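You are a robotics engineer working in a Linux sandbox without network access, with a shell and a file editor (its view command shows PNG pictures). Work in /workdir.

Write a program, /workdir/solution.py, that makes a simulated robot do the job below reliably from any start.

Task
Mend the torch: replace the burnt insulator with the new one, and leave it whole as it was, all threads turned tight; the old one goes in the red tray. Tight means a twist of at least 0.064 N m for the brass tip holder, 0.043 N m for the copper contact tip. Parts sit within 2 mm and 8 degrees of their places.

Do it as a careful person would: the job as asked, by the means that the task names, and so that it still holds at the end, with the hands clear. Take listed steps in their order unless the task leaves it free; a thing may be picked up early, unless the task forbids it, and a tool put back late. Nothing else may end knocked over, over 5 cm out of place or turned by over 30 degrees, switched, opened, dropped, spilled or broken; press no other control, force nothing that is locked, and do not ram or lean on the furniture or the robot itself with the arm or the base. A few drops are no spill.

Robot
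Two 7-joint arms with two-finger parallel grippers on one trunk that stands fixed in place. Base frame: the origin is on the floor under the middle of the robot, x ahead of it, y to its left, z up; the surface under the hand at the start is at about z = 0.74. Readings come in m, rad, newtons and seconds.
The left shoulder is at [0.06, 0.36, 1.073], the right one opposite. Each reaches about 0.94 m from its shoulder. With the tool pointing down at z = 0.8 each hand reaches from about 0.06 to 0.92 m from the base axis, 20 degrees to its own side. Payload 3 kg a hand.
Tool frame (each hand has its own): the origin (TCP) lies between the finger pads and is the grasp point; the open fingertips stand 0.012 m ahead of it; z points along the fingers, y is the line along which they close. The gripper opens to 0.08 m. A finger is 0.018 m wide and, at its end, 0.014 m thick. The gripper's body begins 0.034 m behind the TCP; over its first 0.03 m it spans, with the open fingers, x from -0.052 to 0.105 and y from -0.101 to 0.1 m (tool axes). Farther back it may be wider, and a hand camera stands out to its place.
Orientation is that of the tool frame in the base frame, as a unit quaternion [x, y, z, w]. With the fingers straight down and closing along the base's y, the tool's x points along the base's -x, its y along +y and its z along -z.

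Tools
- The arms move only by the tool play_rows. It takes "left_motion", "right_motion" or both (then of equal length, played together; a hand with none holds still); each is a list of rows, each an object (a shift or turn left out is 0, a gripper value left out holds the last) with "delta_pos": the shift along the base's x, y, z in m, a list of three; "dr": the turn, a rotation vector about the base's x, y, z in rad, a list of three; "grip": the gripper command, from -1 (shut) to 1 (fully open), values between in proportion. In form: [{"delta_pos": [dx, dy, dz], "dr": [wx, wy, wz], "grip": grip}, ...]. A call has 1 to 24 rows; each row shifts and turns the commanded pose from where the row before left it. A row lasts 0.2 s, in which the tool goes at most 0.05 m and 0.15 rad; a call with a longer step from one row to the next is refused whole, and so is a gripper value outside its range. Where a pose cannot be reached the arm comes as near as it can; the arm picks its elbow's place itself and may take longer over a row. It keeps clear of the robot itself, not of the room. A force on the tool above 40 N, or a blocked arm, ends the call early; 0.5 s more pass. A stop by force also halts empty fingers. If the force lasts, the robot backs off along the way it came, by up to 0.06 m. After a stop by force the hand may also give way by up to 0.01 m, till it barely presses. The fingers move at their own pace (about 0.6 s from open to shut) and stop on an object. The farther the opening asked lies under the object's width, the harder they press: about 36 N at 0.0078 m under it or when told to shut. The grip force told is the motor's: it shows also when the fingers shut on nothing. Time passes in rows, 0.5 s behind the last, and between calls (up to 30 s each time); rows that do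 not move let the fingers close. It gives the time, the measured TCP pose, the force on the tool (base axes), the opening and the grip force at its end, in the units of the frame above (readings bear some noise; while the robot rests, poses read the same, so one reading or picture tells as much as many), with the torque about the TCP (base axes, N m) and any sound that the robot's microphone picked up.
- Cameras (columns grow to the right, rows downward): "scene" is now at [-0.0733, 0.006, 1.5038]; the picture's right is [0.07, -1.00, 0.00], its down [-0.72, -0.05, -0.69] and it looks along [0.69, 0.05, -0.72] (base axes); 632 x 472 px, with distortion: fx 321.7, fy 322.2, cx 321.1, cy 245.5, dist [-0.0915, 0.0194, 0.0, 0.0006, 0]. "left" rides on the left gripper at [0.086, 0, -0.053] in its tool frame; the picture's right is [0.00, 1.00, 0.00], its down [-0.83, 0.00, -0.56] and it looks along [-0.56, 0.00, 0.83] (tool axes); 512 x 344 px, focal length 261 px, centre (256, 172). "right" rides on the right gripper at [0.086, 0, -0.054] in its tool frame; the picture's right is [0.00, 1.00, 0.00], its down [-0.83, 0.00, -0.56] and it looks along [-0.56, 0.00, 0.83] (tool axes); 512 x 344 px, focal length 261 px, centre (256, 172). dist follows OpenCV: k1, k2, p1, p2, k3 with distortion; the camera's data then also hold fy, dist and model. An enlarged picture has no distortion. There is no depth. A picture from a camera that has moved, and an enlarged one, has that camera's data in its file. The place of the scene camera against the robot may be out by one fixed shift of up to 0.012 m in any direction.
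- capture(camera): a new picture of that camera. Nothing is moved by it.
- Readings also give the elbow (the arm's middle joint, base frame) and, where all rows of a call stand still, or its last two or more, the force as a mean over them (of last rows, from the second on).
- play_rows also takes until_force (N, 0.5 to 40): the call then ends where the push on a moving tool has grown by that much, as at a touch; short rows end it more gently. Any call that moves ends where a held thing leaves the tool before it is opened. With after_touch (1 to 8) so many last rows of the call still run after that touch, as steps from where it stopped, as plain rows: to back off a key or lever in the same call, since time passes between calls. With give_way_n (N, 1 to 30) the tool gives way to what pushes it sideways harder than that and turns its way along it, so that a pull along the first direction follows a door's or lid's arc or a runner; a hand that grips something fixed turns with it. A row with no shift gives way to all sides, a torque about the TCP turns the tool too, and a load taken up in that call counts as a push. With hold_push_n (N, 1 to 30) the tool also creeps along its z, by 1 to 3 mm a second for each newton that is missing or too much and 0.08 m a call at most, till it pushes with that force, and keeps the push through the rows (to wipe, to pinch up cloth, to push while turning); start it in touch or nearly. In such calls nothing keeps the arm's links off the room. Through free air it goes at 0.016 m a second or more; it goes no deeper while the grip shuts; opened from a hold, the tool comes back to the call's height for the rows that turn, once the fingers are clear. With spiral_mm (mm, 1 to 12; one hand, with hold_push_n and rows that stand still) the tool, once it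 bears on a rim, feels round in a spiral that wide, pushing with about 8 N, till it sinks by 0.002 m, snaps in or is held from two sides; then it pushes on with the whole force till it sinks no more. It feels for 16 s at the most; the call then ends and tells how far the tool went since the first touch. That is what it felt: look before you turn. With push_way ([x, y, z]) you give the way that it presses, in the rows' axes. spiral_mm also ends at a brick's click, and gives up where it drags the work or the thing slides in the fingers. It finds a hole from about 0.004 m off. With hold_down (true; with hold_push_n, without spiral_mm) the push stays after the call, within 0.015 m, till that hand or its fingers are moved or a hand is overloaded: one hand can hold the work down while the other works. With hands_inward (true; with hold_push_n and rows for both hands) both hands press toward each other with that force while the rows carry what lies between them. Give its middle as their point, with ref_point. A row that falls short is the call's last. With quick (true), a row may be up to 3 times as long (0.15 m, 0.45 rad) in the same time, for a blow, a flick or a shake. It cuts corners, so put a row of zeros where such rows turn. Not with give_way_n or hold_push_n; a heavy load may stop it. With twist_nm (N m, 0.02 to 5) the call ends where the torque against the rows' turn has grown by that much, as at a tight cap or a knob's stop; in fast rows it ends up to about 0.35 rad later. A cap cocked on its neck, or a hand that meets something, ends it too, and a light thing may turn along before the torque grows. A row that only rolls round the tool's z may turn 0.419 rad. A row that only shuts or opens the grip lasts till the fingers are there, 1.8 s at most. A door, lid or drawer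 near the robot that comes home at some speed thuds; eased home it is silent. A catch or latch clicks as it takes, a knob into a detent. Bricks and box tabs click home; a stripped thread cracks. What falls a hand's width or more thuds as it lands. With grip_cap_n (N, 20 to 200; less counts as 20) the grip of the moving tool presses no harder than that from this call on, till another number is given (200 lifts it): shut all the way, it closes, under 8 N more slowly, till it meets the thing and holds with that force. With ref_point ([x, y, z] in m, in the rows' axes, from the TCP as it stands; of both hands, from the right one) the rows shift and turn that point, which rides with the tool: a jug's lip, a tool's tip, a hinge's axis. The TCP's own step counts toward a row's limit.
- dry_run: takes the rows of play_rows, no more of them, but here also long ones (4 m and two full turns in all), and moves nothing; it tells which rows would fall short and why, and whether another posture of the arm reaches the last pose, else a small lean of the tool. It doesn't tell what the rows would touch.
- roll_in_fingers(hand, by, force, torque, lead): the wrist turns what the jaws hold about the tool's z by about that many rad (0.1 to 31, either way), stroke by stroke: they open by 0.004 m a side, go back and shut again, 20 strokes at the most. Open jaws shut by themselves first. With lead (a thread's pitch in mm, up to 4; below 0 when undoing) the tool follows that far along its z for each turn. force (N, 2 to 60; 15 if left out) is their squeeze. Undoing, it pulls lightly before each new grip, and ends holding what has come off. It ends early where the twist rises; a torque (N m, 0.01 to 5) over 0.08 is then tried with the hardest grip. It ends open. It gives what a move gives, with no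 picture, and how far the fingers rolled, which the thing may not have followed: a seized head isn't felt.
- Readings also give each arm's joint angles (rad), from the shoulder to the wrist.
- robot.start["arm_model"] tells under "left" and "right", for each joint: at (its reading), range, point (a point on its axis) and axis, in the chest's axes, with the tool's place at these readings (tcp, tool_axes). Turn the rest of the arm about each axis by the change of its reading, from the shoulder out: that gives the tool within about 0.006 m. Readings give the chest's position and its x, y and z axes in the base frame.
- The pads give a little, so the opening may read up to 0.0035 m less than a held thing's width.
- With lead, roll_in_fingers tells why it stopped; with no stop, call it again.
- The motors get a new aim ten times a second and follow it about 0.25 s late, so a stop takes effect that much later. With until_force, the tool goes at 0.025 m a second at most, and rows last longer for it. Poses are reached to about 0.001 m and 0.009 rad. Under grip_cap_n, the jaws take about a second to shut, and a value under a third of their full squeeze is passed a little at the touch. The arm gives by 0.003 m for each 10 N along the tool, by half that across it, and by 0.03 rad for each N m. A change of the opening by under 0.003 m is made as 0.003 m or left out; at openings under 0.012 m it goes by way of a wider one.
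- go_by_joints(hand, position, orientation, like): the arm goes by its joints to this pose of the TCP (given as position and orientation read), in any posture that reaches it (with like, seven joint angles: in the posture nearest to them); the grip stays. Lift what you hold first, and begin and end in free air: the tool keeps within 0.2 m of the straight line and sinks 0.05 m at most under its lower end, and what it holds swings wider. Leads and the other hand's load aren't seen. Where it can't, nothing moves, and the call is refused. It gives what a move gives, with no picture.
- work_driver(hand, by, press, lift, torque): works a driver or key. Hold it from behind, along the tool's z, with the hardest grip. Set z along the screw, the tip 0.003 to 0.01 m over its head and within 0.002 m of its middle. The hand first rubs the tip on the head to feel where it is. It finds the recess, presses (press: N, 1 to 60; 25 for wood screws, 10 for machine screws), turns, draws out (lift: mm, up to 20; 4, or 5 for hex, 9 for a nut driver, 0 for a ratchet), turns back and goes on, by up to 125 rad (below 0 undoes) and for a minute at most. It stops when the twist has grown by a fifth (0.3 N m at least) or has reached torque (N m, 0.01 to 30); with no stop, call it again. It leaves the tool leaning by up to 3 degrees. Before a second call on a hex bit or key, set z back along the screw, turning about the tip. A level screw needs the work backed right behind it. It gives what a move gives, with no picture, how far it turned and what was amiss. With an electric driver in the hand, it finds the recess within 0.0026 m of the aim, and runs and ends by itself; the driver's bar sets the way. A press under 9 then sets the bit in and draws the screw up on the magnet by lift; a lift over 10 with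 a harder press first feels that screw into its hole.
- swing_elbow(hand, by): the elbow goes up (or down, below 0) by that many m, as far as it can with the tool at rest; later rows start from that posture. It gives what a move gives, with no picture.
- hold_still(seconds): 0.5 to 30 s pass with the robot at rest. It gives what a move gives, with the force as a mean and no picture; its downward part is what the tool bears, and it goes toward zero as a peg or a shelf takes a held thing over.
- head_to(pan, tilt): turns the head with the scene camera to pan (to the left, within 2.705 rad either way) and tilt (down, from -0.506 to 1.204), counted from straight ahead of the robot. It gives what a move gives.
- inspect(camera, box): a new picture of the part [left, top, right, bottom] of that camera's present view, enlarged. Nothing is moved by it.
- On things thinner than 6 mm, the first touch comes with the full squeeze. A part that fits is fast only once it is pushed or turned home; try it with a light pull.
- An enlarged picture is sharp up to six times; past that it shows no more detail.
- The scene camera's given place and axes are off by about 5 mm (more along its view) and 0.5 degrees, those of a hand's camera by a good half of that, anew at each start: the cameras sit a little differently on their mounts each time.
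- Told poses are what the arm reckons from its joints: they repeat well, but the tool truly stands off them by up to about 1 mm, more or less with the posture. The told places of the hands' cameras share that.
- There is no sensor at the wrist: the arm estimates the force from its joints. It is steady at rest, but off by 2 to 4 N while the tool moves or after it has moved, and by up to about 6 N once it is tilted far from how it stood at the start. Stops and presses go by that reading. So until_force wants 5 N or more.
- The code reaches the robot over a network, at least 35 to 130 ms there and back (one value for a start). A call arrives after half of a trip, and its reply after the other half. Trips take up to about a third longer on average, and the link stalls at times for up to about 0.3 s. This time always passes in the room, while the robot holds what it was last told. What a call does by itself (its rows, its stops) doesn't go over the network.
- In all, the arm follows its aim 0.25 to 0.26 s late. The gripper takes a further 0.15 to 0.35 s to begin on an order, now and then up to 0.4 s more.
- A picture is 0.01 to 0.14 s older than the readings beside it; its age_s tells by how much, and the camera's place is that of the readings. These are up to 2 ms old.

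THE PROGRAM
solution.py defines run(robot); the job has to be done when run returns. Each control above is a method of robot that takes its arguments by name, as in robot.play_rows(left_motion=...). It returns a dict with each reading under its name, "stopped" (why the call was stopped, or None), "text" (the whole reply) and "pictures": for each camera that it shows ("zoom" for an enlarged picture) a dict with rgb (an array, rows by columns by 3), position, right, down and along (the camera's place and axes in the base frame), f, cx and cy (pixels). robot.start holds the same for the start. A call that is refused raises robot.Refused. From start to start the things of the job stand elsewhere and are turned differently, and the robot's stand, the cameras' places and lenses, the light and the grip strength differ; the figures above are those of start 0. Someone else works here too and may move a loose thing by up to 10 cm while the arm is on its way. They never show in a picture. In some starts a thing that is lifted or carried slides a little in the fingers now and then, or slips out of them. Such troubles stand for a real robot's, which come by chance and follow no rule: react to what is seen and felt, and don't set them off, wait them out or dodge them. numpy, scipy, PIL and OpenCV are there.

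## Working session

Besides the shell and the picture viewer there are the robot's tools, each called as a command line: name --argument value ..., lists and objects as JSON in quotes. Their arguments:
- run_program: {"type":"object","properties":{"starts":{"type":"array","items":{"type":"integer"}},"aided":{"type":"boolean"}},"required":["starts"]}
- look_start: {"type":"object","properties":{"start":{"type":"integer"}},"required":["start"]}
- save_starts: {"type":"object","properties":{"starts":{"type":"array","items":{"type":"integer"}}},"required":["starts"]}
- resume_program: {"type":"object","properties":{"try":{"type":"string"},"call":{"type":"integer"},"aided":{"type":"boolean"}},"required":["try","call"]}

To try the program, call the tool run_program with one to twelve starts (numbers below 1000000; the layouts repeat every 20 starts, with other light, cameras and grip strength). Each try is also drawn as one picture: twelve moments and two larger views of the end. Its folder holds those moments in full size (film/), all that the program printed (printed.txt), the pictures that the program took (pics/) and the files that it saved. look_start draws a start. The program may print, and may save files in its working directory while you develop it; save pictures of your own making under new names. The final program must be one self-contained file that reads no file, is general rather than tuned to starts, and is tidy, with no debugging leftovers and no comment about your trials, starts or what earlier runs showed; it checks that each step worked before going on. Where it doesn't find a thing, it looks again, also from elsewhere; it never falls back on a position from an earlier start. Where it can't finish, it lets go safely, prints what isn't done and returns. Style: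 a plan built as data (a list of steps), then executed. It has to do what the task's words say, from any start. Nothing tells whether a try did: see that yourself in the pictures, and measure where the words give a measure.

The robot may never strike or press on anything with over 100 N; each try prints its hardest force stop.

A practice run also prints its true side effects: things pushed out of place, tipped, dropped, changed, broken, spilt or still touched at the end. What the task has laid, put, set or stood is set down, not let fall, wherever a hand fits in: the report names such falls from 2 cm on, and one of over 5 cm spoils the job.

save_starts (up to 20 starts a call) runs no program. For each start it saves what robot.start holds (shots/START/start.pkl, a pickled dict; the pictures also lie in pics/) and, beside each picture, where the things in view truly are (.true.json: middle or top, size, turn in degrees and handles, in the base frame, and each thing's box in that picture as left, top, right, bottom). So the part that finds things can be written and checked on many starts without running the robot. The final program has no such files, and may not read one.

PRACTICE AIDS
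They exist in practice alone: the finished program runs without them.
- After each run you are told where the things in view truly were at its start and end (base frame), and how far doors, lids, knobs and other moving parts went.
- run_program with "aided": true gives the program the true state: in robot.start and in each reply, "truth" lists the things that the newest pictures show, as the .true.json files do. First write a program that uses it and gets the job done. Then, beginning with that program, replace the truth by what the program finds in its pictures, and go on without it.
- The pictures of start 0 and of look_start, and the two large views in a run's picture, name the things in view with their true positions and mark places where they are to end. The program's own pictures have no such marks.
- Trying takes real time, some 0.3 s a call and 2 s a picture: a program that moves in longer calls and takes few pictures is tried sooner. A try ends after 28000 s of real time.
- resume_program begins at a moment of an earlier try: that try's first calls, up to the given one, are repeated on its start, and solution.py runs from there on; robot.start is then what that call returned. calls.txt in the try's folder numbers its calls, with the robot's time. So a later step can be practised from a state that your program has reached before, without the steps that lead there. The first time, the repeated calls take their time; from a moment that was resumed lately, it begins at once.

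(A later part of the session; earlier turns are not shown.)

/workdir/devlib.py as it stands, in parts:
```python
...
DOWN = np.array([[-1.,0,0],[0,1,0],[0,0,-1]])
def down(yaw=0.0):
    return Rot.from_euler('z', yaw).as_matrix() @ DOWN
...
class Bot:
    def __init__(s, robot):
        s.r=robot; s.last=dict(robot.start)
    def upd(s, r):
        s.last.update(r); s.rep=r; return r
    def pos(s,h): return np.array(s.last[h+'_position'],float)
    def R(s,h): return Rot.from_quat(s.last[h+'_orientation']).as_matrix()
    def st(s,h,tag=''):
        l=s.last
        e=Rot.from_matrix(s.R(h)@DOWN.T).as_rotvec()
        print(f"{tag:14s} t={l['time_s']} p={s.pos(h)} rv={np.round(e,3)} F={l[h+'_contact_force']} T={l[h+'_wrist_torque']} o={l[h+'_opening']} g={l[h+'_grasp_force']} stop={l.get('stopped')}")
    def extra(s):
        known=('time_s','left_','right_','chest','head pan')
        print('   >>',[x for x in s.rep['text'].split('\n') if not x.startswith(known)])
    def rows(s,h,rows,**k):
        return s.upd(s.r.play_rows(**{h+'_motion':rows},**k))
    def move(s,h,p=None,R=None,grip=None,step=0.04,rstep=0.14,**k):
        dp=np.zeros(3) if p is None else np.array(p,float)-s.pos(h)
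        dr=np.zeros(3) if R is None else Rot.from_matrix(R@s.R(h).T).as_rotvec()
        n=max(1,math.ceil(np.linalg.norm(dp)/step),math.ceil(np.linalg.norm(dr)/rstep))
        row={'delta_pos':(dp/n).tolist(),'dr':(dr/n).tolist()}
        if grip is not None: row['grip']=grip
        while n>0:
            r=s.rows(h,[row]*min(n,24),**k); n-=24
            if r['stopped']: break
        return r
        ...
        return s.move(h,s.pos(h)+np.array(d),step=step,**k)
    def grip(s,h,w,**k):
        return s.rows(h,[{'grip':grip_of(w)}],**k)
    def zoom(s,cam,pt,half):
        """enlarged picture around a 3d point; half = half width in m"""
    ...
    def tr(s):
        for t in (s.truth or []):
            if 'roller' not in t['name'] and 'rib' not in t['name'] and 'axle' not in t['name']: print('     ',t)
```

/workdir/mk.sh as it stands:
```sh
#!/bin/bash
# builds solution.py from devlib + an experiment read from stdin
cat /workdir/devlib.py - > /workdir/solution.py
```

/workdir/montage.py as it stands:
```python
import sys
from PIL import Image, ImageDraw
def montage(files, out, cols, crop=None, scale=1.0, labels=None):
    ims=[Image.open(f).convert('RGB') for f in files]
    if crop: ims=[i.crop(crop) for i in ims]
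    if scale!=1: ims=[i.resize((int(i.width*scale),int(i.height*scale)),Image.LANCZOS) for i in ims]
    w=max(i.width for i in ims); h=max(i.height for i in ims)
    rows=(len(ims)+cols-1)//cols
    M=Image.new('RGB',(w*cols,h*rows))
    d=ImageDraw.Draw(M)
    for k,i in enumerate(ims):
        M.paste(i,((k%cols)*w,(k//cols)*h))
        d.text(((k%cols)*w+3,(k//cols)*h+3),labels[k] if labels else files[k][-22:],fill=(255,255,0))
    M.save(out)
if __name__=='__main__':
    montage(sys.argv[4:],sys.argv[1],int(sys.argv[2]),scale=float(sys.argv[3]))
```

```bash
cd /workdir && python3 - <<'EOF'
s=open('devlib.py').read()
a=s.index("    def move("); b=s.index("    def grip(")
s=s[:a]+'''    def move(s,h,p=None,R=None,grip=None,step=0.04,rstep=0.14,tail=0,**k):
        p0,R0=s.cp[h],s.cR[h]
        dp=np.zeros(3) if p is None else np.array(p,float)-p0
        dr=np.zeros(3) if R is None else Rot.from_matrix(R@R0.T).as_rotvec()
        return s.step(h,dp,dr,grip,step,rstep,tail,**k)
    def step(s,h,dp,dr=np.zeros(3),grip=None,step=0.04,rstep=0.14,tail=0,**k):
        dp=np.array(dp,float); dr=np.array(dr,float)
        p0,R0=s.cp[h],s.cR[h]
        n=max(1,math.ceil(np.linalg.norm(dp)/step-1e-6),math.ceil(np.linalg.norm(dr)/rstep-1e-6))
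        row={'delta_pos':(dp/n).tolist(),'dr':(dr/n).tolist()}
        if grip is not None: row['grip']=grip
        rows=[row]*n+[{'delta_pos':[0,0,0]}]*tail
        for i in range(0,len(rows),24):
            r=s.rows(h,rows[i:i+24],**k)
            if r['stopped']: break
        if r['stopped'] or 'hold_push_n' in k:
            s.cp[h]=s.pos(h); s.cR[h]=s.R(h)
            if np.linalg.norm(dr)<1e-6: s.cR[h]=R0
        else:
            s.cp[h]=p0+dp; s.cR[h]=Rot.from_rotvec(dr).as_matrix()@R0
        return r
    def sync(s,h): s.cp[h]=s.pos(h); s.cR[h]=s.R(h)
    def turn(s,h,a,dz=0,rstep=0.4,**k): return s.step(h,[0,0,dz],[0,0,a],rstep=rstep,**k)
    def shift(s,h,d,step=0.04,**k): return s.step(h,d,step=step,**k)
    def show(s,*names):
        print('   TRUE',[(t['name'][:12],t['centre'],t['yaw'],t['tilt']) for t in s.truth if any(n in t['name'] for n in names)])
'''+s[b:]
s=s.replace("s.r=robot; s.last=dict(robot.start)","s.r=robot; s.last=dict(robot.start)\n        if 'left_position' not in s.last: s.upd(robot.hold_still(seconds=0.5))\n        s.cp={h:s.pos(h) for h in ('left','right')}; s.cR={h:s.R(h) for h in ('left','right')}")
s=s.replace("print('   >>',[x for x in s.rep['text'].split('\\n') if not x.startswith(known)])","x=[x for x in s.rep['text'].split('\\n') if not x.startswith(known) and 'joints allow' not in x and not x.startswith('stopped')]\n        if x: print('   >>',x)")
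s=s.replace("stop={l.get('stopped')}\")","stop={str(l.get('stopped'))[:70]}\")\n        if hasattr(s,'rep'): s.extra()")
open('devlib.py','w').write(s)
EOF
./mk.sh <<'EOF'
D=math.radians
def run(robot):
    b=Bot(robot); h='left'
    A=np.array([0.55,0.02])
    b.move(h,[*A,0.934],down()); b.st(h,'start')
    b.turn(h,D(-210))
    for k in range(5):
        b.grip(h,0.0,grip_cap_n=20); b.st(h,'shut')
        b.turn(h,D(240),0.001*2/3); b.st(h,'turned')
        b.zoom(h,[*A,0.925],0.035); b.show('copper')
        b.shift(h,[0,0,0.002]); b.st(h,'pull')
        if b.pos(h)[2]>b.cp[h][2]-0.0008: break
        b.shift(h,[0,0,-0.002])
        b.grip(h,0.022)
        b.turn(h,D(-240))
    b.shift(h,[0,0,0.02],step=0.005); b.st(h,'lift')
    b.move(h,R=down()); 
    b.zoom(h,b.pos(h),0.035); b.show('copper')
    b.zoom('scene',[*A,0.92],0.14)
    b.move(h,[0.50,0.19,b.cp[h][2]])
    b.move(h,[0.55,0.19,0.83])
    b.zoom(h,[0.58,0.19,0.76],0.06); b.tr()
EOF
```

```text
(no output)
```

resume_program --try "runs/004_start0" --call 50 --aided true

```text
start 0: the program ran to its end; ended at 167 s after 20 calls; force stops 0; side effects: mig tip is still touched; picture: runs/006_start0/film.png
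truly, at the start (base frame, m): new insulator middle [0.547, 0.158, 0.746], turned 47.0 degrees; copper contact tip middle [0.55, 0.02, 0.927], turned -90.0 degrees; silver nozzle middle [0.55, 0.02, 0.897], turned -90.0 degrees; mig scrap top [0.537, -0.125, 0.744], turned 152.0 degrees; red tray middle [0.537, -0.125, 0.752], turned 152.0 degrees; grooved yellow roller middle [0.525, 0.33, 0.746], turned -90.0 degrees; grooved yellow roller middle [0.593, 0.33, 0.746], turned -90.0 degrees; plain black roller middle [0.525, 0.4, 0.746], turned -90.0 degrees
truly, at the end (base frame, m): new insulator middle [0.547, 0.158, 0.746], turned 47.0 degrees; blue spacer ring middle [0.55, 0.02, 0.884], turned -90.0 degrees; white gas diffuser middle [0.55, 0.02, 0.908], turned -90.0 degrees; brass tip holder middle [0.55, 0.02, 0.903], turned -90.0 degrees; copper contact tip middle [0.549, 0.191, 0.827], turned 0.0 degrees; silver nozzle middle [0.44, 0.121, 0.787], turned -90.0 degrees; burnt insulator middle [0.55, 0.02, 0.874], turned -90.0 degrees; mig scrap top [0.537, -0.125, 0.744], turned 152.0 degrees; grooved yellow roller middle [0.525, 0.33, 0.746], turned -90.0 degrees; grooved yellow roller middle [0.593, 0.33, 0.746], turned -90.0 degrees; plain black roller middle [0.525, 0.4, 0.746], turned -90.0 degrees; grooved blue roller middle [0.593, 0.4, 0.746], turned -90.0 degrees; red axle cap middle [0.661, 0.4, 0.746], turned -90.0 degrees; grooved blue roller middle [0.525, 0.47, 0.746], turned -90.0 degrees; plain black roller middle [0.593, 0.47, 0.746], turned -90.0 degrees; torch leaflet middle [0.843, 0.087, 0.873], turned -79.0 degrees
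, 0.03] o=0.0219 g=0.0 stop=None
shut           t=145.6 p=[0.55   0.0202 0.934 ] rv=[-0.003 -0.003  2.616] F=[2.2, 0.5, -0.9] T=[-0.03, 0.2, -0.04] o=0.0117 g=15.9 stop=None
turned         t=149.1 p=[0.5504 0.0201 0.9344] rv=[-0.002 -0.002  0.524] F=[2.2, 1.3, -4.5] T=[-0.19, 0.0, -0.09] o=0.0114 g=21.8 stop=None
   TRUE [('copper conta', [0.55, 0.02, 0.931], 150.0, 0)]
pull           t=149.9 p=[0.5504 0.0201 0.9344] rv=[-0.002 -0.002  0.524] F=[2.8, 0.7, -10.3] T=[-0.21, -0.02, -0.09] o=0.0114 g=21.0 stop=None
shut           t=157.9 p=[0.55   0.0199 0.9353] rv=[-0.003 -0.003  2.624] F=[0.5, 1.2, -0.3] T=[-0.09, -0.15, -0.15] o=0.0114 g=22.2 stop=None
turned         t=160.7 p=[0.55   0.0203 0.9364] rv=[-0.002 -0.004  0.53 ] F=[1.9, 0.2, -1.1] T=[-0.02, 0.08, -0.1] o=0.0114 g=21.5 stop=None
   TRUE [('copper conta', [0.55, 0.02, 0.932], 30.0, 0)]
pull           t=161.5 p=[0.5498 0.0202 0.9383] rv=[-0.002 -0.004  0.526] F=[1.9, 1.1, -1.0] T=[-0.12, 0.0, -0.17] o=0.0114 g=21.3 stop=None
lift           t=162.9 p=[0.5501 0.0203 0.9582] rv=[-0.002 -0.004  0.526] F=[4.0, 1.9, -2.8] T=[-0.16, 0.32, -0.23] o=0.0114 g=21.5 stop=None
   TRUE [('copper conta', [0.549, 0.02, 0.954], 0.0, 0)]
      {'name': 'new insulator', 'centre': [0.547, 0.158, 0.746], 'size': [0.018, 0.017, 0.012], 'yaw': 47.0, 'tilt': 0, 'foot_top_z': [0.74, 0.752]}
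      {'name': 'blue spacer ring', 'centre': [0.55, 0.02, 0.884], 'size': [0.018, 0.017, 0.008], 'yaw': -90.0, 'tilt': 0, 'foot_top_z': [0.88, 0.888]}
      {'name': 'white gas diffuser', 'centre': [0.55, 0.02, 0.908], 'size': [0.018, 0.017, 0.02], 'yaw': -90.0, 'tilt': 0, 'foot_top_z': [0.898, 0.918]}
      {'name': 'brass tip holder', 'centre': [0.55, 0.02, 0.903], 'size': [0.018, 0.018, 0.03], 'yaw': -90.0, 'tilt': 0, 'foot_top_z': [0.888, 0.918]}
      {'name': 'copper contact tip', 'centre': [0.549, 0.191, 0.827], 'size': [0.014, 0.012, 0.03], 'yaw': 0.0, 'tilt': 0, 'foot_top_z': [0.812, 0.842]}
      {'name': 'silver nozzle', 'centre': [0.44, 0.121, 0.787], 'size': [0.025, 0.025, 0.094], 'yaw': -90.0, 'tilt': 0, 'foot_top_z': [0.74, 0.834]}
      {'name': 'burnt insulator', 'centre': [0.55, 0.02, 0.874], 'size': [0.018, 0.017, 0.012], 'yaw': -90.0, 'tilt': 0, 'foot_top_z': [0.868, 0.88]}
      {'name': 'mig scrap', 'top': [0.537, -0.125, 0.744], 'size': [0.094, 0.114], 'yaw': 152.0}
      {'name': 'torch leaflet', 'centre': [0.843, 0.087, 0.873], 'size': [0.42, 0.193, 0.265], 'yaw': -79.0, 'tilt': 0, 'foot_top_z': [0.74, 1.005]}
```

```bash
cd /workdir && cat > last.sh <<'EOF'
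#!/bin/bash
# show the printout of the newest try and build a montage of its enlarged pictures
d=$(ls -d /workdir/runs/*/ | tail -1); echo $d
cut -c1-${W:-220} $d/printed.txt | head -${N:-200}
ls $d/pics/*zoom.png >/dev/null 2>&1 && python3 /workdir/montage.py /workdir/pics/m.png ${C:-3} ${S:-1} $(ls $d/pics/*zoom.png | tail -${K:-12})
EOF
chmod +x last.sh; N=30 ./last.sh
```

```text
/workdir/runs/006_start0/
start          t=141.4 p=[0.5499 0.0205 0.9342] rv=[-0.004 -0.002 -0.002] F=[1.3, 0.4, -2.0] T=[-0.03, 0.1, 0.03] o=0.0219 g=0.0 stop=None
shut           t=145.6 p=[0.55   0.0202 0.934 ] rv=[-0.003 -0.003  2.616] F=[2.2, 0.5, -0.9] T=[-0.03, 0.2, -0.04] o=0.0117 g=15.9 stop=None
turned         t=149.1 p=[0.5504 0.0201 0.9344] rv=[-0.002 -0.002  0.524] F=[2.2, 1.3, -4.5] T=[-0.19, 0.0, -0.09] o=0.0114 g=21.8 stop=None
   TRUE [('copper conta', [0.55, 0.02, 0.931], 150.0, 0)]
pull           t=149.9 p=[0.5504 0.0201 0.9344] rv=[-0.002 -0.002  0.524] F=[2.8, 0.7, -10.3] T=[-0.21, -0.02, -0.09] o=0.0114 g=21.0 stop=None
shut           t=157.9 p=[0.55   0.0199 0.9353] rv=[-0.003 -0.003  2.624] F=[0.5, 1.2, -0.3] T=[-0.09, -0.15, -0.15] o=0.0114 g=22.2 stop=None
turned         t=160.7 p=[0.55   0.0203 0.9364] rv=[-0.002 -0.004  0.53 ] F=[1.9, 0.2, -1.1] T=[-0.02, 0.08, -0.1] o=0.0114 g=21.5 stop=None
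   TRUE [('copper conta', [0.55, 0.02, 0.932], 30.0, 0)]
pull           t=161.5 p=[0.5498 0.0202 0.9383] rv=[-0.002 -0.004  0.526] F=[1.9, 1.1, -1.0] T=[-0.12, 0.0, -0.17] o=0.0114 g=21.3 stop=None
lift           t=162.9 p=[0.5501 0.0203 0.9582] rv=[-0.002 -0.004  0.526] F=[4.0, 1.9, -2.8] T=[-0.16, 0.32, -0.23] o=0.0114 g=21.5 stop=None
   TRUE [('copper conta', [0.549, 0.02, 0.954], 0.0, 0)]
      {'name': 'new insulator', 'centre': [0.547, 0.158, 0.746], 'size': [0.018, 0.017, 0.012], 'yaw': 47.0, 'tilt': 0, 'foot_top_z': [0.74, 0.752]}
      {'name': 'blue spacer ring', 'centre': [0.55, 0.02, 0.884], 'size': [0.018, 0.017, 0.008], 'yaw': -90.0, 'tilt': 0, 'foot_top_z': [0.88, 0.888]}
      {'name': 'white gas diffuser', 'centre': [0.55, 0.02, 0.908], 'size': [0.018, 0.017, 0.02], 'yaw': -90.0, 'tilt': 0, 'foot_top_z': [0.898, 0.918]}
      {'name': 'brass tip holder', 'centre': [0.55, 0.02, 0.903], 'size': [0.018, 0.018, 0.03], 'yaw': -90.0, 'tilt': 0, 'foot_top_z': [0.888, 0.918]}
      {'name': 'copper contact tip', 'centre': [0.549, 0.191, 0.827], 'size': [0.014, 0.012, 0.03], 'yaw': 0.0, 'tilt': 0, 'foot_top_z': [0.812, 0.842]}
      {'name': 'silver nozzle', 'centre': [0.44, 0.121, 0.787], 'size': [0.025, 0.025, 0.094], 'yaw': -90.0, 'tilt': 0, 'foot_top_z': [0.74, 0.834]}
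      {'name': 'burnt insulator', 'centre': [0.55, 0.02, 0.874], 'size': [0.018, 0.017, 0.012], 'yaw': -90.0, 'tilt': 0, 'foot_top_z': [0.868, 0.88]}
      {'name': 'mig scrap', 'top': [0.537, -0.125, 0.744], 'size': [0.094, 0.114], 'yaw': 152.0}
      {'name': 'torch leaflet', 'centre': [0.843, 0.087, 0.873], 'size': [0.42, 0.193, 0.265], 'yaw': -79.0, 'tilt': 0, 'foot_top_z': [0.74, 1.005]}
```

View /workdir/pics/m.png

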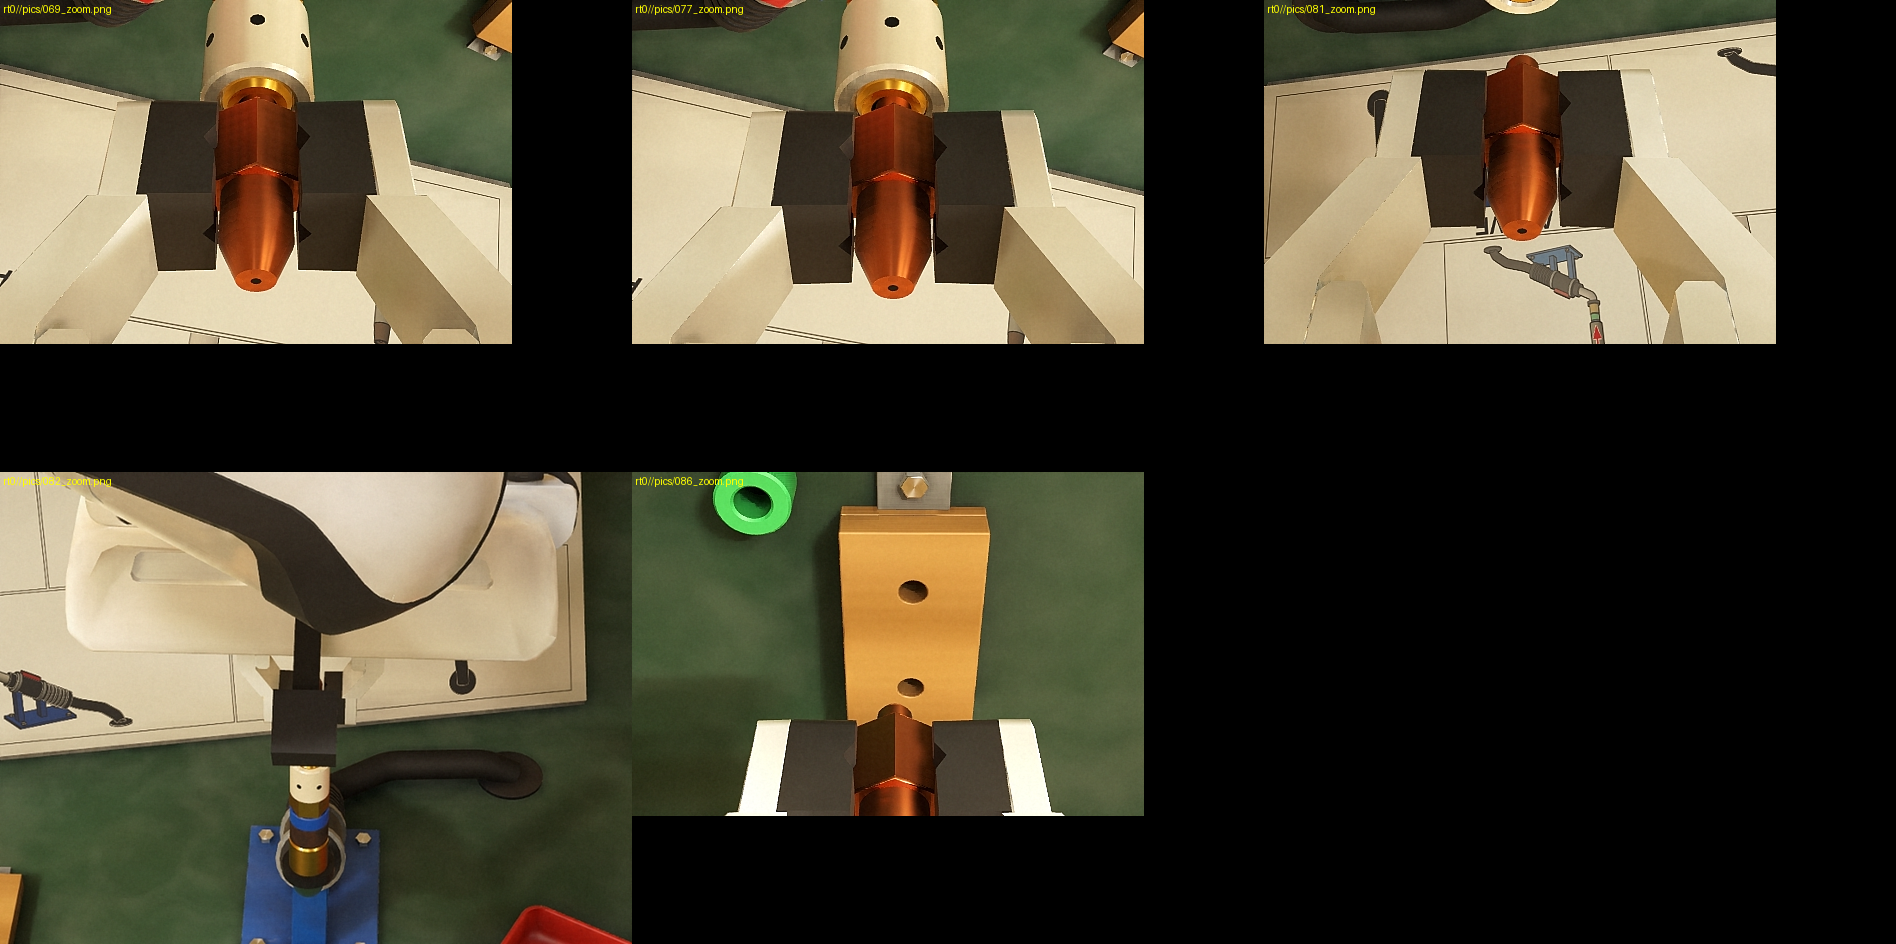

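```bash
cd /workdir && cat > geo.py <<'EOF'
import json, numpy as np
from PIL import Image
np.set_printoptions(precision=4, suppress=True, linewidth=160)
def load(path):
    c=json.load(open(path.replace('.png','.json')))
    for k in ('position','right','down','along'): c[k]=np.array(c[k])
    c['rgb']=np.array(Image.open(path).convert('RGB'))
    return c
def ray(c,u,v):
    d=c['along']+c['right']*(u-c['cx'])/c['f']+c['down']*(v-c['cy'])/c.get('fy',c['f'])
    return d/np.linalg.norm(d)
def onz(c,u,v,z):
    d=ray(c,u,v); return c['position']+d*(z-c['position'][2])/d[2]
def tri(obs):
    A=np.zeros((3,3)); b=np.zeros(3)
    for c,u,v in obs:
        d=ray(c,u,v); M=np.eye(3)-np.outer(d,d); A+=M; b+=M@c['position']
    return np.linalg.solve(A,b)
EOF
python3 - <<'EOF'
from geo import *
a=load('runs/006_start0/pics/086_zoom.png'); b=load('runs/002_start0/pics/006_zoom.png'); r=load('runs/002_start0/pics/008_zoom.png')
print(tri([(a,281,119),(b,439,123)]),tri([(a,278,215),(b,442,163)]),tri([(a,120,28),(b,387,90)]))
print(tri([(r,452,119),(b,439,123)]),tri([(r,424,170),(b,442,163)]),tri([(r,408,76),(b,387,90)]))
for z in (0.752,0.756,0.76):
    print(z,[onz(a,*p,z) for p in [(281,119),(278,215),(266,119),(296,119),(207,61),(358,61)]])
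print([onz(a,*p,0.752) for p in [(120,28),(101,28),(139,28),(82,28),(160,28)]])
EOF
```

```text
[0.5783 0.1965 0.7419] [0.613  0.1967 0.7418] [0.5508 0.1589 0.7435]
[0.5746 0.1981 0.7518] [0.6088 0.1984 0.7508] [0.5491 0.1607 0.7498]
0.752 [array([0.5705, 0.1956, 0.752 ]), array([0.6027, 0.1955, 0.752 ]), array([0.5705, 0.1921, 0.752 ]), array([0.5705, 0.1992, 0.752 ]), array([0.554 , 0.1787, 0.752 ]), array([0.5538, 0.2125, 0.752 ])]
0.756 [array([0.5673, 0.1955, 0.756 ]), array([0.5985, 0.1954, 0.756 ]), array([0.5673, 0.192 , 0.756 ]), array([0.5673, 0.1989, 0.756 ]), array([0.5513, 0.1791, 0.756 ]), array([0.5511, 0.2118, 0.756 ])]
0.76 [array([0.5641, 0.1953, 0.76  ]), array([0.5943, 0.1952, 0.76  ]), array([0.5641, 0.192 , 0.76  ]), array([0.5641, 0.1987, 0.76  ]), array([0.5486, 0.1795, 0.76  ]), array([0.5484, 0.2112, 0.76  ])]
[array([0.5455, 0.1602, 0.752 ]), array([0.5456, 0.1561, 0.752 ]), array([0.5455, 0.1643, 0.752 ]), array([0.5456, 0.152 , 0.752 ]), array([0.5455, 0.1689, 0.752 ])]
```

```bash
cd /workdir && tail -2 runs/006_start0/calls.txt; ./mk.sh <<'EOF'
D=math.radians
def run(robot):
    b=Bot(robot); h='left'
    A=np.array([0.55,0.02])
    b.move(h,[0.572,0.1935,0.79],down())
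    b.zoom(h,[0.572,0.1935,0.76],0.03)
    b.move(h,[0.572,0.1935,0.760],step=0.004,until_force=5); b.st(h,'hole')
    b.zoom(h,[0.572,0.1935,0.76],0.03); b.show('copper')
    b.grip(h,0.03); b.shift(h,[0,0,0.04])
    b.zoom(h,[0.572,0.1935,0.76],0.04); b.show('copper')
    b.move(h,[0.572,0.1935,0.96]); b.move(h,[*A,0.96]); b.zoom(h,[*A,0.91],0.03)
    b.move(h,[*A,0.914]); b.grip(h,0); b.st(h,'diff')
    b.shift(h,[0,0,0.03],step=0.005); b.st(h,'lift'); b.zoom(h,[*A,0.93],0.04)
    P=[0.45,0.0]
    b.move(h,[*P,0.944]); b.move(h,[*P,0.762]); b.shift(h,[0,0,-0.01],step=0.002,until_force=5); b.st(h,'down')
    b.grip(h,0.03); b.shift(h,[0,0,0.04]); b.zoom(h,[*P,0.75],0.03)
    b.move(h,[*P,0.96]); b.move(h,[*A,0.96]); b.zoom(h,[*A,0.90],0.03)
    b.move(h,[*A,0.901]); b.zoom(h,[*A,0.90],0.03)
EOF
```

```text
69 167.4 s play_rows
70 167.4 s inspect
```

resume_program --try "runs/006_start0" --call 69 --aided true

```text
start 0: the program ran to its end; ended at 190 s after 25 calls; force stops 0; side effects: none; picture: runs/007_start0/film.png
truly, at the start (base frame, m): new insulator middle [0.547, 0.158, 0.746], turned 47.0 degrees; copper contact tip middle [0.55, 0.02, 0.927], turned -90.0 degrees; silver nozzle middle [0.55, 0.02, 0.897], turned -90.0 degrees; mig scrap top [0.537, -0.125, 0.744], turned 152.0 degrees; red tray middle [0.537, -0.125, 0.752], turned 152.0 degrees; grooved yellow roller middle [0.525, 0.33, 0.746], turned -90.0 degrees; grooved yellow roller middle [0.593, 0.33, 0.746], turned -90.0 degrees; plain black roller middle [0.525, 0.4, 0.746], turned -90.0 degrees
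truly, at the end (base frame, m): new insulator middle [0.547, 0.158, 0.746], turned 47.0 degrees; blue spacer ring middle [0.55, 0.02, 0.884], turned -90.0 degrees; white gas diffuser middle [0.451, -0.001, 0.75], turned -90.0 degrees; brass tip holder middle [0.55, 0.02, 0.903], turned -90.0 degrees; copper contact tip middle [0.587, 0.197, 0.758], turned -88.0 degrees; silver nozzle middle [0.44, 0.121, 0.787], turned -90.0 degrees; burnt insulator middle [0.55, 0.02, 0.874], turned -90.0 degrees; mig scrap top [0.537, -0.125, 0.744], turned 152.0 degrees; red tray middle [0.537, -0.125, 0.752], turned 152.0 degrees; torch leaflet middle [0.843, 0.087, 0.873], turned -79.0 degrees; grooved yellow roller middle [0.525, 0.33, 0.746], turned -90.0 degrees; grooved yellow roller middle [0.593, 0.33, 0.746], turned -90.0 degrees; plain black roller middle [0.525, 0.4, 0.746], turned -90.0 degrees; grooved blue roller middle [0.593, 0.4, 0.746], turned -90.0 degrees; red axle cap middle [0.661, 0.4, 0.746], turned -90.0 degrees
hole           t=170.3 p=[0.5715 0.1934 0.771 ] rv=[ 0.     0.006 -0.004] F=[1.0, 0.0, -1.0] T=[0.11, 0.04, 0.03] o=0.0114 g=21.2 stop=stopped in row 7 (left hand): the force on the tool changed by as much
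   TRUE [('copper conta', [0.571, 0.194, 0.767], -1.0, 1)]
   TRUE [('copper conta', [0.587, 0.197, 0.758], -88.0, 90)]
diff           t=178.0 p=[0.5498 0.0198 0.9133] rv=[ 0.002  0.006 -0.004] F=[1.5, -0.6, -1.3] T=[0.07, 0.02, -0.02] o=0.0177 g=18.4 stop=None
lift           t=179.7 p=[0.5503 0.0196 0.9446] rv=[ 0.     0.006 -0.004] F=[2.6, 1.5, -2.6] T=[-0.14, 0.2, -0.26] o=0.0177 g=18.4 stop=None
down           t=184.4 p=[ 0.4503 -0.0009  0.755 ] rv=[ 0.     0.006 -0.004] F=[1.9, -0.4, 0.6] T=[0.07, 0.1, 0.03] o=0.0177 g=18.3 stop=stopped in row 5 (left hand): the force on the tool changed by as much
```

```bash
cd /workdir && N=0 C=4 S=0.9 ./last.sh; tail -1 runs/007*/calls.txt
```

```text
/workdir/runs/007_start0/
94 190.0 s inspect
```

View /workdir/pics/m.png

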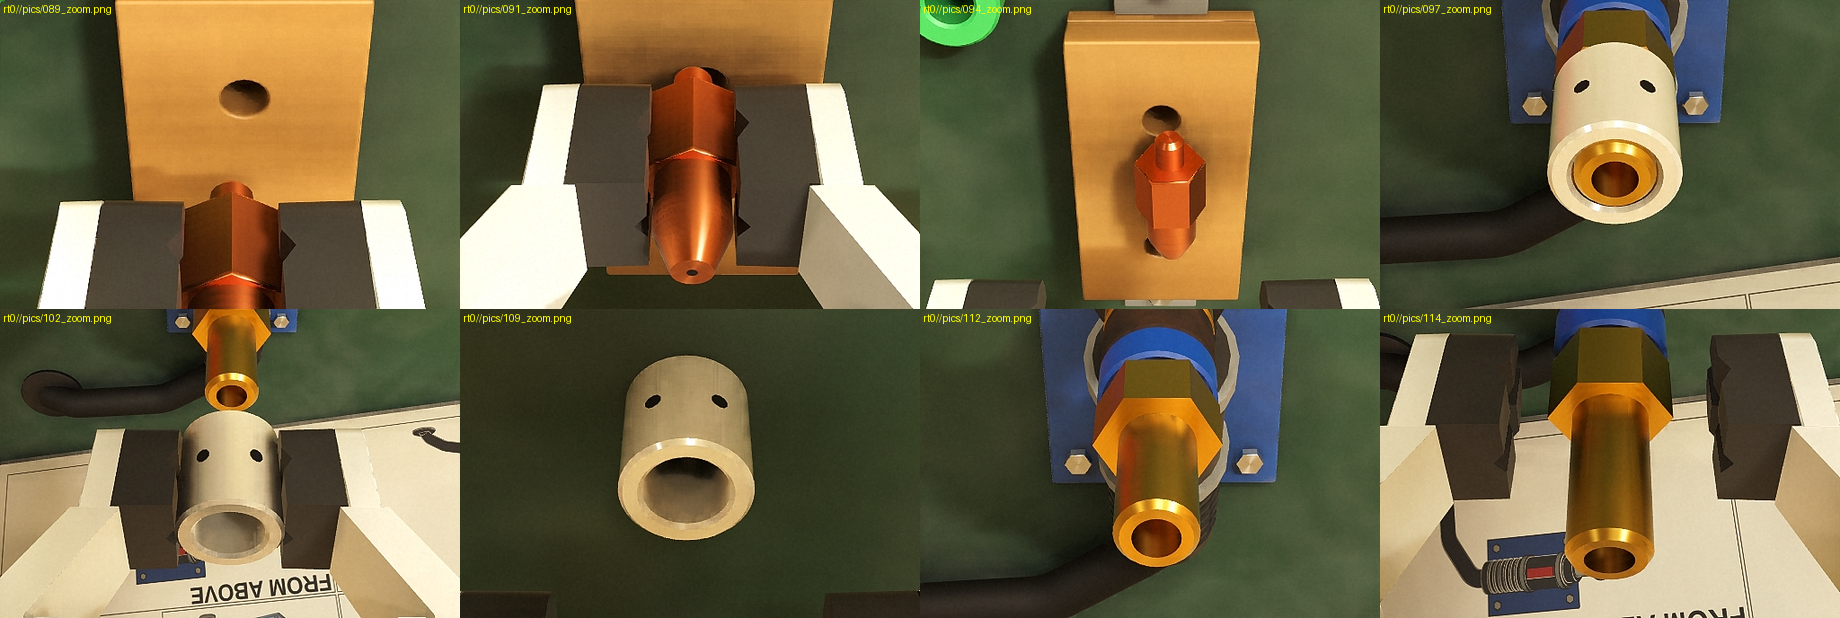

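```bash
cd /workdir && ./mk.sh <<'EOF'
D=math.radians
def run(robot):
    b=Bot(robot); h='left'
    A=np.array([0.55,0.02])
    b.move(h,[*A,0.901],down())
    b.turn(h,D(-210))
    for k in range(14):
        b.grip(h,0.0,grip_cap_n=20); 
        b.turn(h,D(240),0.001*2/3)
        F0=b.last['left_contact_force'][2]; z0=b.pos(h)[2]
        b.zoom(h,[*A,0.90],0.035) if k<1 else robot.inspect(camera='left',box=[200,200,300,300]) and None
        b.shift(h,[0,0,0.002]); print(k,b.last['left_opening'],F0,b.last['left_contact_force'][2],z0,b.pos(h)[2])
        if b.pos(h)[2]>z0+0.0012: break
        b.shift(h,[0,0,-0.002])
        b.grip(h,0.026)
        b.turn(h,D(-240))
    b.shift(h,[0,0,0.02],step=0.005); b.st(h,'lift')
    b.move(h,R=down()); 
    b.zoom(h,b.pos(h)-[0,0,0.015],0.04); b.show('brass')
    P=[0.45,-0.05]
    b.move(h,[*P,b.cp[h][2]]); b.move(h,[*P,0.76]); b.shift(h,[0,0,-0.012],step=0.002,until_force=5); b.st(h,'down')
    b.grip(h,0.03); b.shift(h,[0,0,0.04]); b.zoom(h,[*P,0.755],0.03); b.show('brass')
    b.move(h,[*P,0.94]); b.move(h,[*A,0.94]); b.zoom(h,[*A,0.89],0.03)
    b.move(h,[*A,0.893]); b.zoom(h,[*A,0.89],0.03); b.grip(h,0); b.st(h,'ring')
    b.shift(h,[0,0,0.03],step=0.005); b.zoom(h,b.pos(h)-[0,0,0.015],0.04); b.show('ring')
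    P=[0.40,0.0]
    b.move(h,[*P,b.cp[h][2]]); b.move(h,[*P,0.76]); b.shift(h,[0,0,-0.012],step=0.002,until_force=5); b.st(h,'down')
    b.grip(h,0.03); b.shift(h,[0,0,0.04]); b.zoom(h,[*P,0.75],0.03); b.show('ring')
    b.move(h,[*P,0.94]); b.move(h,[*A,0.94]); b.zoom(h,[*A,0.88],0.03)
    b.move(h,[*A,0.882]); b.grip(h,0); b.st(h,'burnt')
    b.shift(h,[0,0,0.035],step=0.005); b.st(h,'lift'); b.zoom(h,b.pos(h)-[0,0,0.015],0.04); b.show('burnt')
    P=[0.537,-0.125]
    b.move(h,[*P,b.cp[h][2]]); b.move(h,[*P,0.765]); b.shift(h,[0,0,-0.012],step=0.002,until_force=5); b.st(h,'down')
    b.grip(h,0.03); b.shift(h,[0,0,0.04]); b.zoom(h,[*P,0.75],0.05); b.show('burnt')
    b.move(h,[*P,0.94]); b.move(h,[*A,0.94]); b.zoom(h,[*A,0.88],0.03)
    b.move(h,[A[0]-0.02,A[1],0.90]); b.zoom(h,[*A,0.875],0.04)
EOF
```

```text
(no output)
```

resume_program --try "runs/007_start0" --call 93 --aided true

```text
start 0: the program ran to its end; ended at 299 s after 89 calls; force stops 3, the hardest at 68 N; side effects: none; picture: runs/008_start0/film.png
truly, at the start (base frame, m): new insulator middle [0.547, 0.158, 0.746], turned 47.0 degrees; copper contact tip middle [0.55, 0.02, 0.927], turned -90.0 degrees; silver nozzle middle [0.55, 0.02, 0.897], turned -90.0 degrees; mig scrap top [0.537, -0.125, 0.744], turned 152.0 degrees; red tray middle [0.537, -0.125, 0.752], turned 152.0 degrees; grooved yellow roller middle [0.525, 0.33, 0.746], turned -90.0 degrees; grooved yellow roller middle [0.593, 0.33, 0.746], turned -90.0 degrees; plain black roller middle [0.525, 0.4, 0.746], turned -90.0 degrees
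truly, at the end (base frame, m): new insulator middle [0.547, 0.158, 0.746], turned 47.0 degrees; blue spacer ring middle [0.401, 0.0, 0.744], turned -90.0 degrees; white gas diffuser middle [0.451, -0.001, 0.75], turned -90.0 degrees; brass tip holder middle [0.45, -0.05, 0.755], turned 100.0 degrees; copper contact tip middle [0.587, 0.197, 0.758], turned -88.0 degrees; silver nozzle middle [0.44, 0.121, 0.787], turned -90.0 degrees; burnt insulator middle [0.541, -0.084, 0.75], turned -90.0 degrees; mig scrap top [0.537, -0.125, 0.744], turned 152.0 degrees; red tray middle [0.537, -0.125, 0.752], turned 152.0 degrees; torch leaflet middle [0.843, 0.087, 0.873], turned -79.0 degrees; grooved yellow roller middle [0.525, 0.33, 0.746], turned -90.0 degrees; grooved yellow roller middle [0.593, 0.33, 0.746], turned -90.0 degrees; plain black roller middle [0.525, 0.4, 0.746], turned -90.0 degrees; grooved blue roller middle [0.593, 0.4, 0.746], turned -90.0 degrees; red axle cap middle [0.661, 0.4, 0.746], turned -90.0 degrees
0 0.0168 -1.0 -6.0 0.902 0.902
1 0.0168 -0.2 -5.5 0.9031 0.9031
2 0.0168 -1.8 -7.0 0.904 0.9041
3 0.0168 -2.0 -6.5 0.9058 0.9059
4 0.0168 -1.0 -6.0 0.9066 0.9066
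5 0.0168 -1.7 -5.0 0.9078 0.9078
6 0.0168 -2.2 -3.0 0.9086 0.911
lift           t=259.1 p=[0.5497 0.0198 0.9305] rv=[-0.004 -0.004  0.52 ] F=[1.7, 2.0, -2.5] T=[-0.18, 0.11, -0.18] o=0.0168 g=17.4 stop=None
   TRUE [('brass tip ho', [0.549, 0.021, 0.931], 100.0, 0)]
down           t=265.6 p=[ 0.4504 -0.0501  0.7543] rv=[-0.002 -0.006 -0.002] F=[1.5, 2.7, -0.4] T=[-0.23, 0.04, -0.04] o=0.0168 g=17.3 stop=stopped in row 6 (left hand): the force on the tool changed by as much
   TRUE [('brass tip ho', [0.45, -0.05, 0.755], 100.0, 0)]
ring           t=273.2 p=[0.5494 0.0202 0.8929] rv=[-0.002 -0.006 -0.002] F=[1.5, 1.3, 0.5] T=[-0.04, 0.08, -0.16] o=0.0174 g=17.4 stop=None
   TRUE [('blue spacer ', [0.55, 0.02, 0.914], -90.0, 0)]
down           t=279.8 p=[ 0.3997 -0.0001  0.7524] rv=[-0.002 -0.006 -0.002] F=[2.9, 2.5, -2.1] T=[-0.25, 0.29, -0.08] o=0.0174 g=17.3 stop=stopped in row 5 (left hand): the force on the tool changed by as much
   TRUE [('blue spacer ', [0.401, 0.0, 0.744], -90.0, 0)]
burnt          t=287.3 p=[0.5501 0.0198 0.8818] rv=[-0.002 -0.006 -0.002] F=[1.6, 1.5, -0.6] T=[-0.04, 0.19, -0.14] o=0.0174 g=18.1 stop=None
lift           t=289.3 p=[0.5499 0.0205 0.9172] rv=[-0.002 -0.006 -0.002] F=[1.7, 0.8, -1.6] T=[0.02, 0.07, -0.25] o=0.0174 g=17.9 stop=None
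   TRUE [('burnt insula', [0.55, 0.021, 0.909], -90.0, 0)]
down           t=293.5 p=[ 0.541  -0.0844  0.8378] rv=[-0.002 -0.006 -0.002] F=[2.3, -0.8, 1.1] T=[0.16, 0.16, 0.0] o=0.0174 g=18.0 stop=None
   >> ['stops so far: 1, the hardest at 68 N']
   TRUE [('burnt insula', [0.541, -0.084, 0.75], -90.0, 0)]
```

```bash
cd /workdir && N=12 C=4 S=0.9 K=11 ./last.sh; tail -1 runs/008*/calls.txt
```

```text
/workdir/runs/008_start0/
0 0.0168 -1.0 -6.0 0.902 0.902
1 0.0168 -0.2 -5.5 0.9031 0.9031
2 0.0168 -1.8 -7.0 0.904 0.9041
3 0.0168 -2.0 -6.5 0.9058 0.9059
4 0.0168 -1.0 -6.0 0.9066 0.9066
5 0.0168 -1.7 -5.0 0.9078 0.9078
6 0.0168 -2.2 -3.0 0.9086 0.911
lift           t=259.1 p=[0.5497 0.0198 0.9305] rv=[-0.004 -0.004  0.52 ] F=[1.7, 2.0, -2.5] T=[-0.18, 0.11, -0.18] o=0.0168 g=17.4 stop=None
   TRUE [('brass tip ho', [0.549, 0.021, 0.931], 100.0, 0)]
down           t=265.6 p=[ 0.4504 -0.0501  0.7543] rv=[-0.002 -0.006 -0.002] F=[1.5, 2.7, -0.4] T=[-0.23, 0.04, -0.04] o=0.0168 g=17.3 stop=stopped in row 6 (left hand): the force on the tool changed by as much
   TRUE [('brass tip ho', [0.45, -0.05, 0.755], 100.0, 0)]
ring           t=273.2 p=[0.5494 0.0202 0.8929] rv=[-0.002 -0.006 -0.002] F=[1.5, 1.3, 0.5] T=[-0.04, 0.08, -0.16] o=0.0174 g=17.4 stop=None
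182 298.9 s inspect
```

View /workdir/pics/m.png

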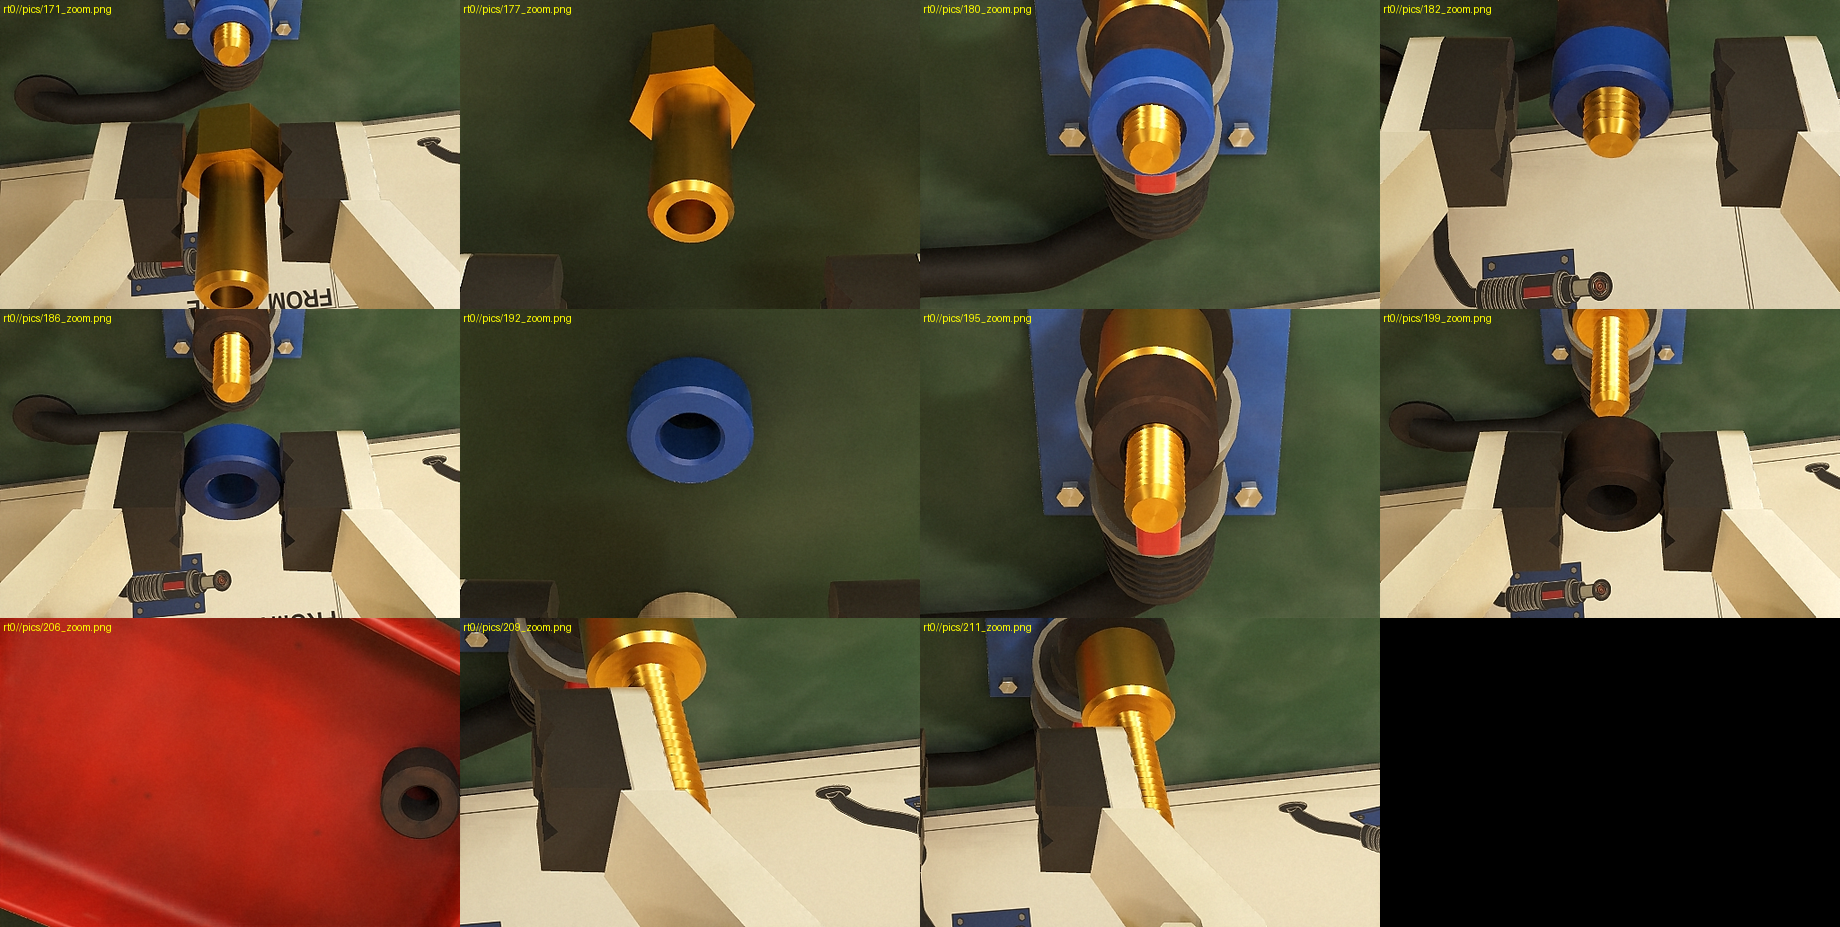

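```bash
cd /workdir && grep -n "25[5-9]\.\|26[0-1]\." runs/008*/calls.txt; ./mk.sh <<'EOF'
D=math.radians
def run(robot):
    b=Bot(robot); h='left'
    A=np.array([0.55,0.02])
    b.move(h,[*A,0.915],down(D(30)))
    b.shift(h,[0,0,-0.012],step=0.002,until_force=5); b.st(h,'down')
    for k in range(8):
        r=b.turn(h,D(-240),-0.001,rstep=0.2,twist_nm=0.1); b.st(h,f'turn{k}')
        if r['stopped']: break
        b.grip(h,0.026); b.move(h,R=None); b.turn(h,D(240)); b.grip(h,0.0)
    for k in range(14):
        b.turn(h,D(-3),tail=3); print(k,np.round(np.degrees(Rot.from_matrix(b.R(h)@DOWN.T).as_rotvec()[2]),1),b.last['left_wrist_torque'],b.last['left_contact_force'],end=' '); b.extra()
        b.zoom(h,[*A,0.90],0.02); b.show('brass')
EOF
```

```text
139:139 256.9 s play_rows
140:140 256.9 s inspect
141:141 257.7 s play_rows
142:142 259.1 s play_rows
143:143 260.4 s play_rows
144:144 260.5 s inspect
145:145 261.9 s play_rows
```

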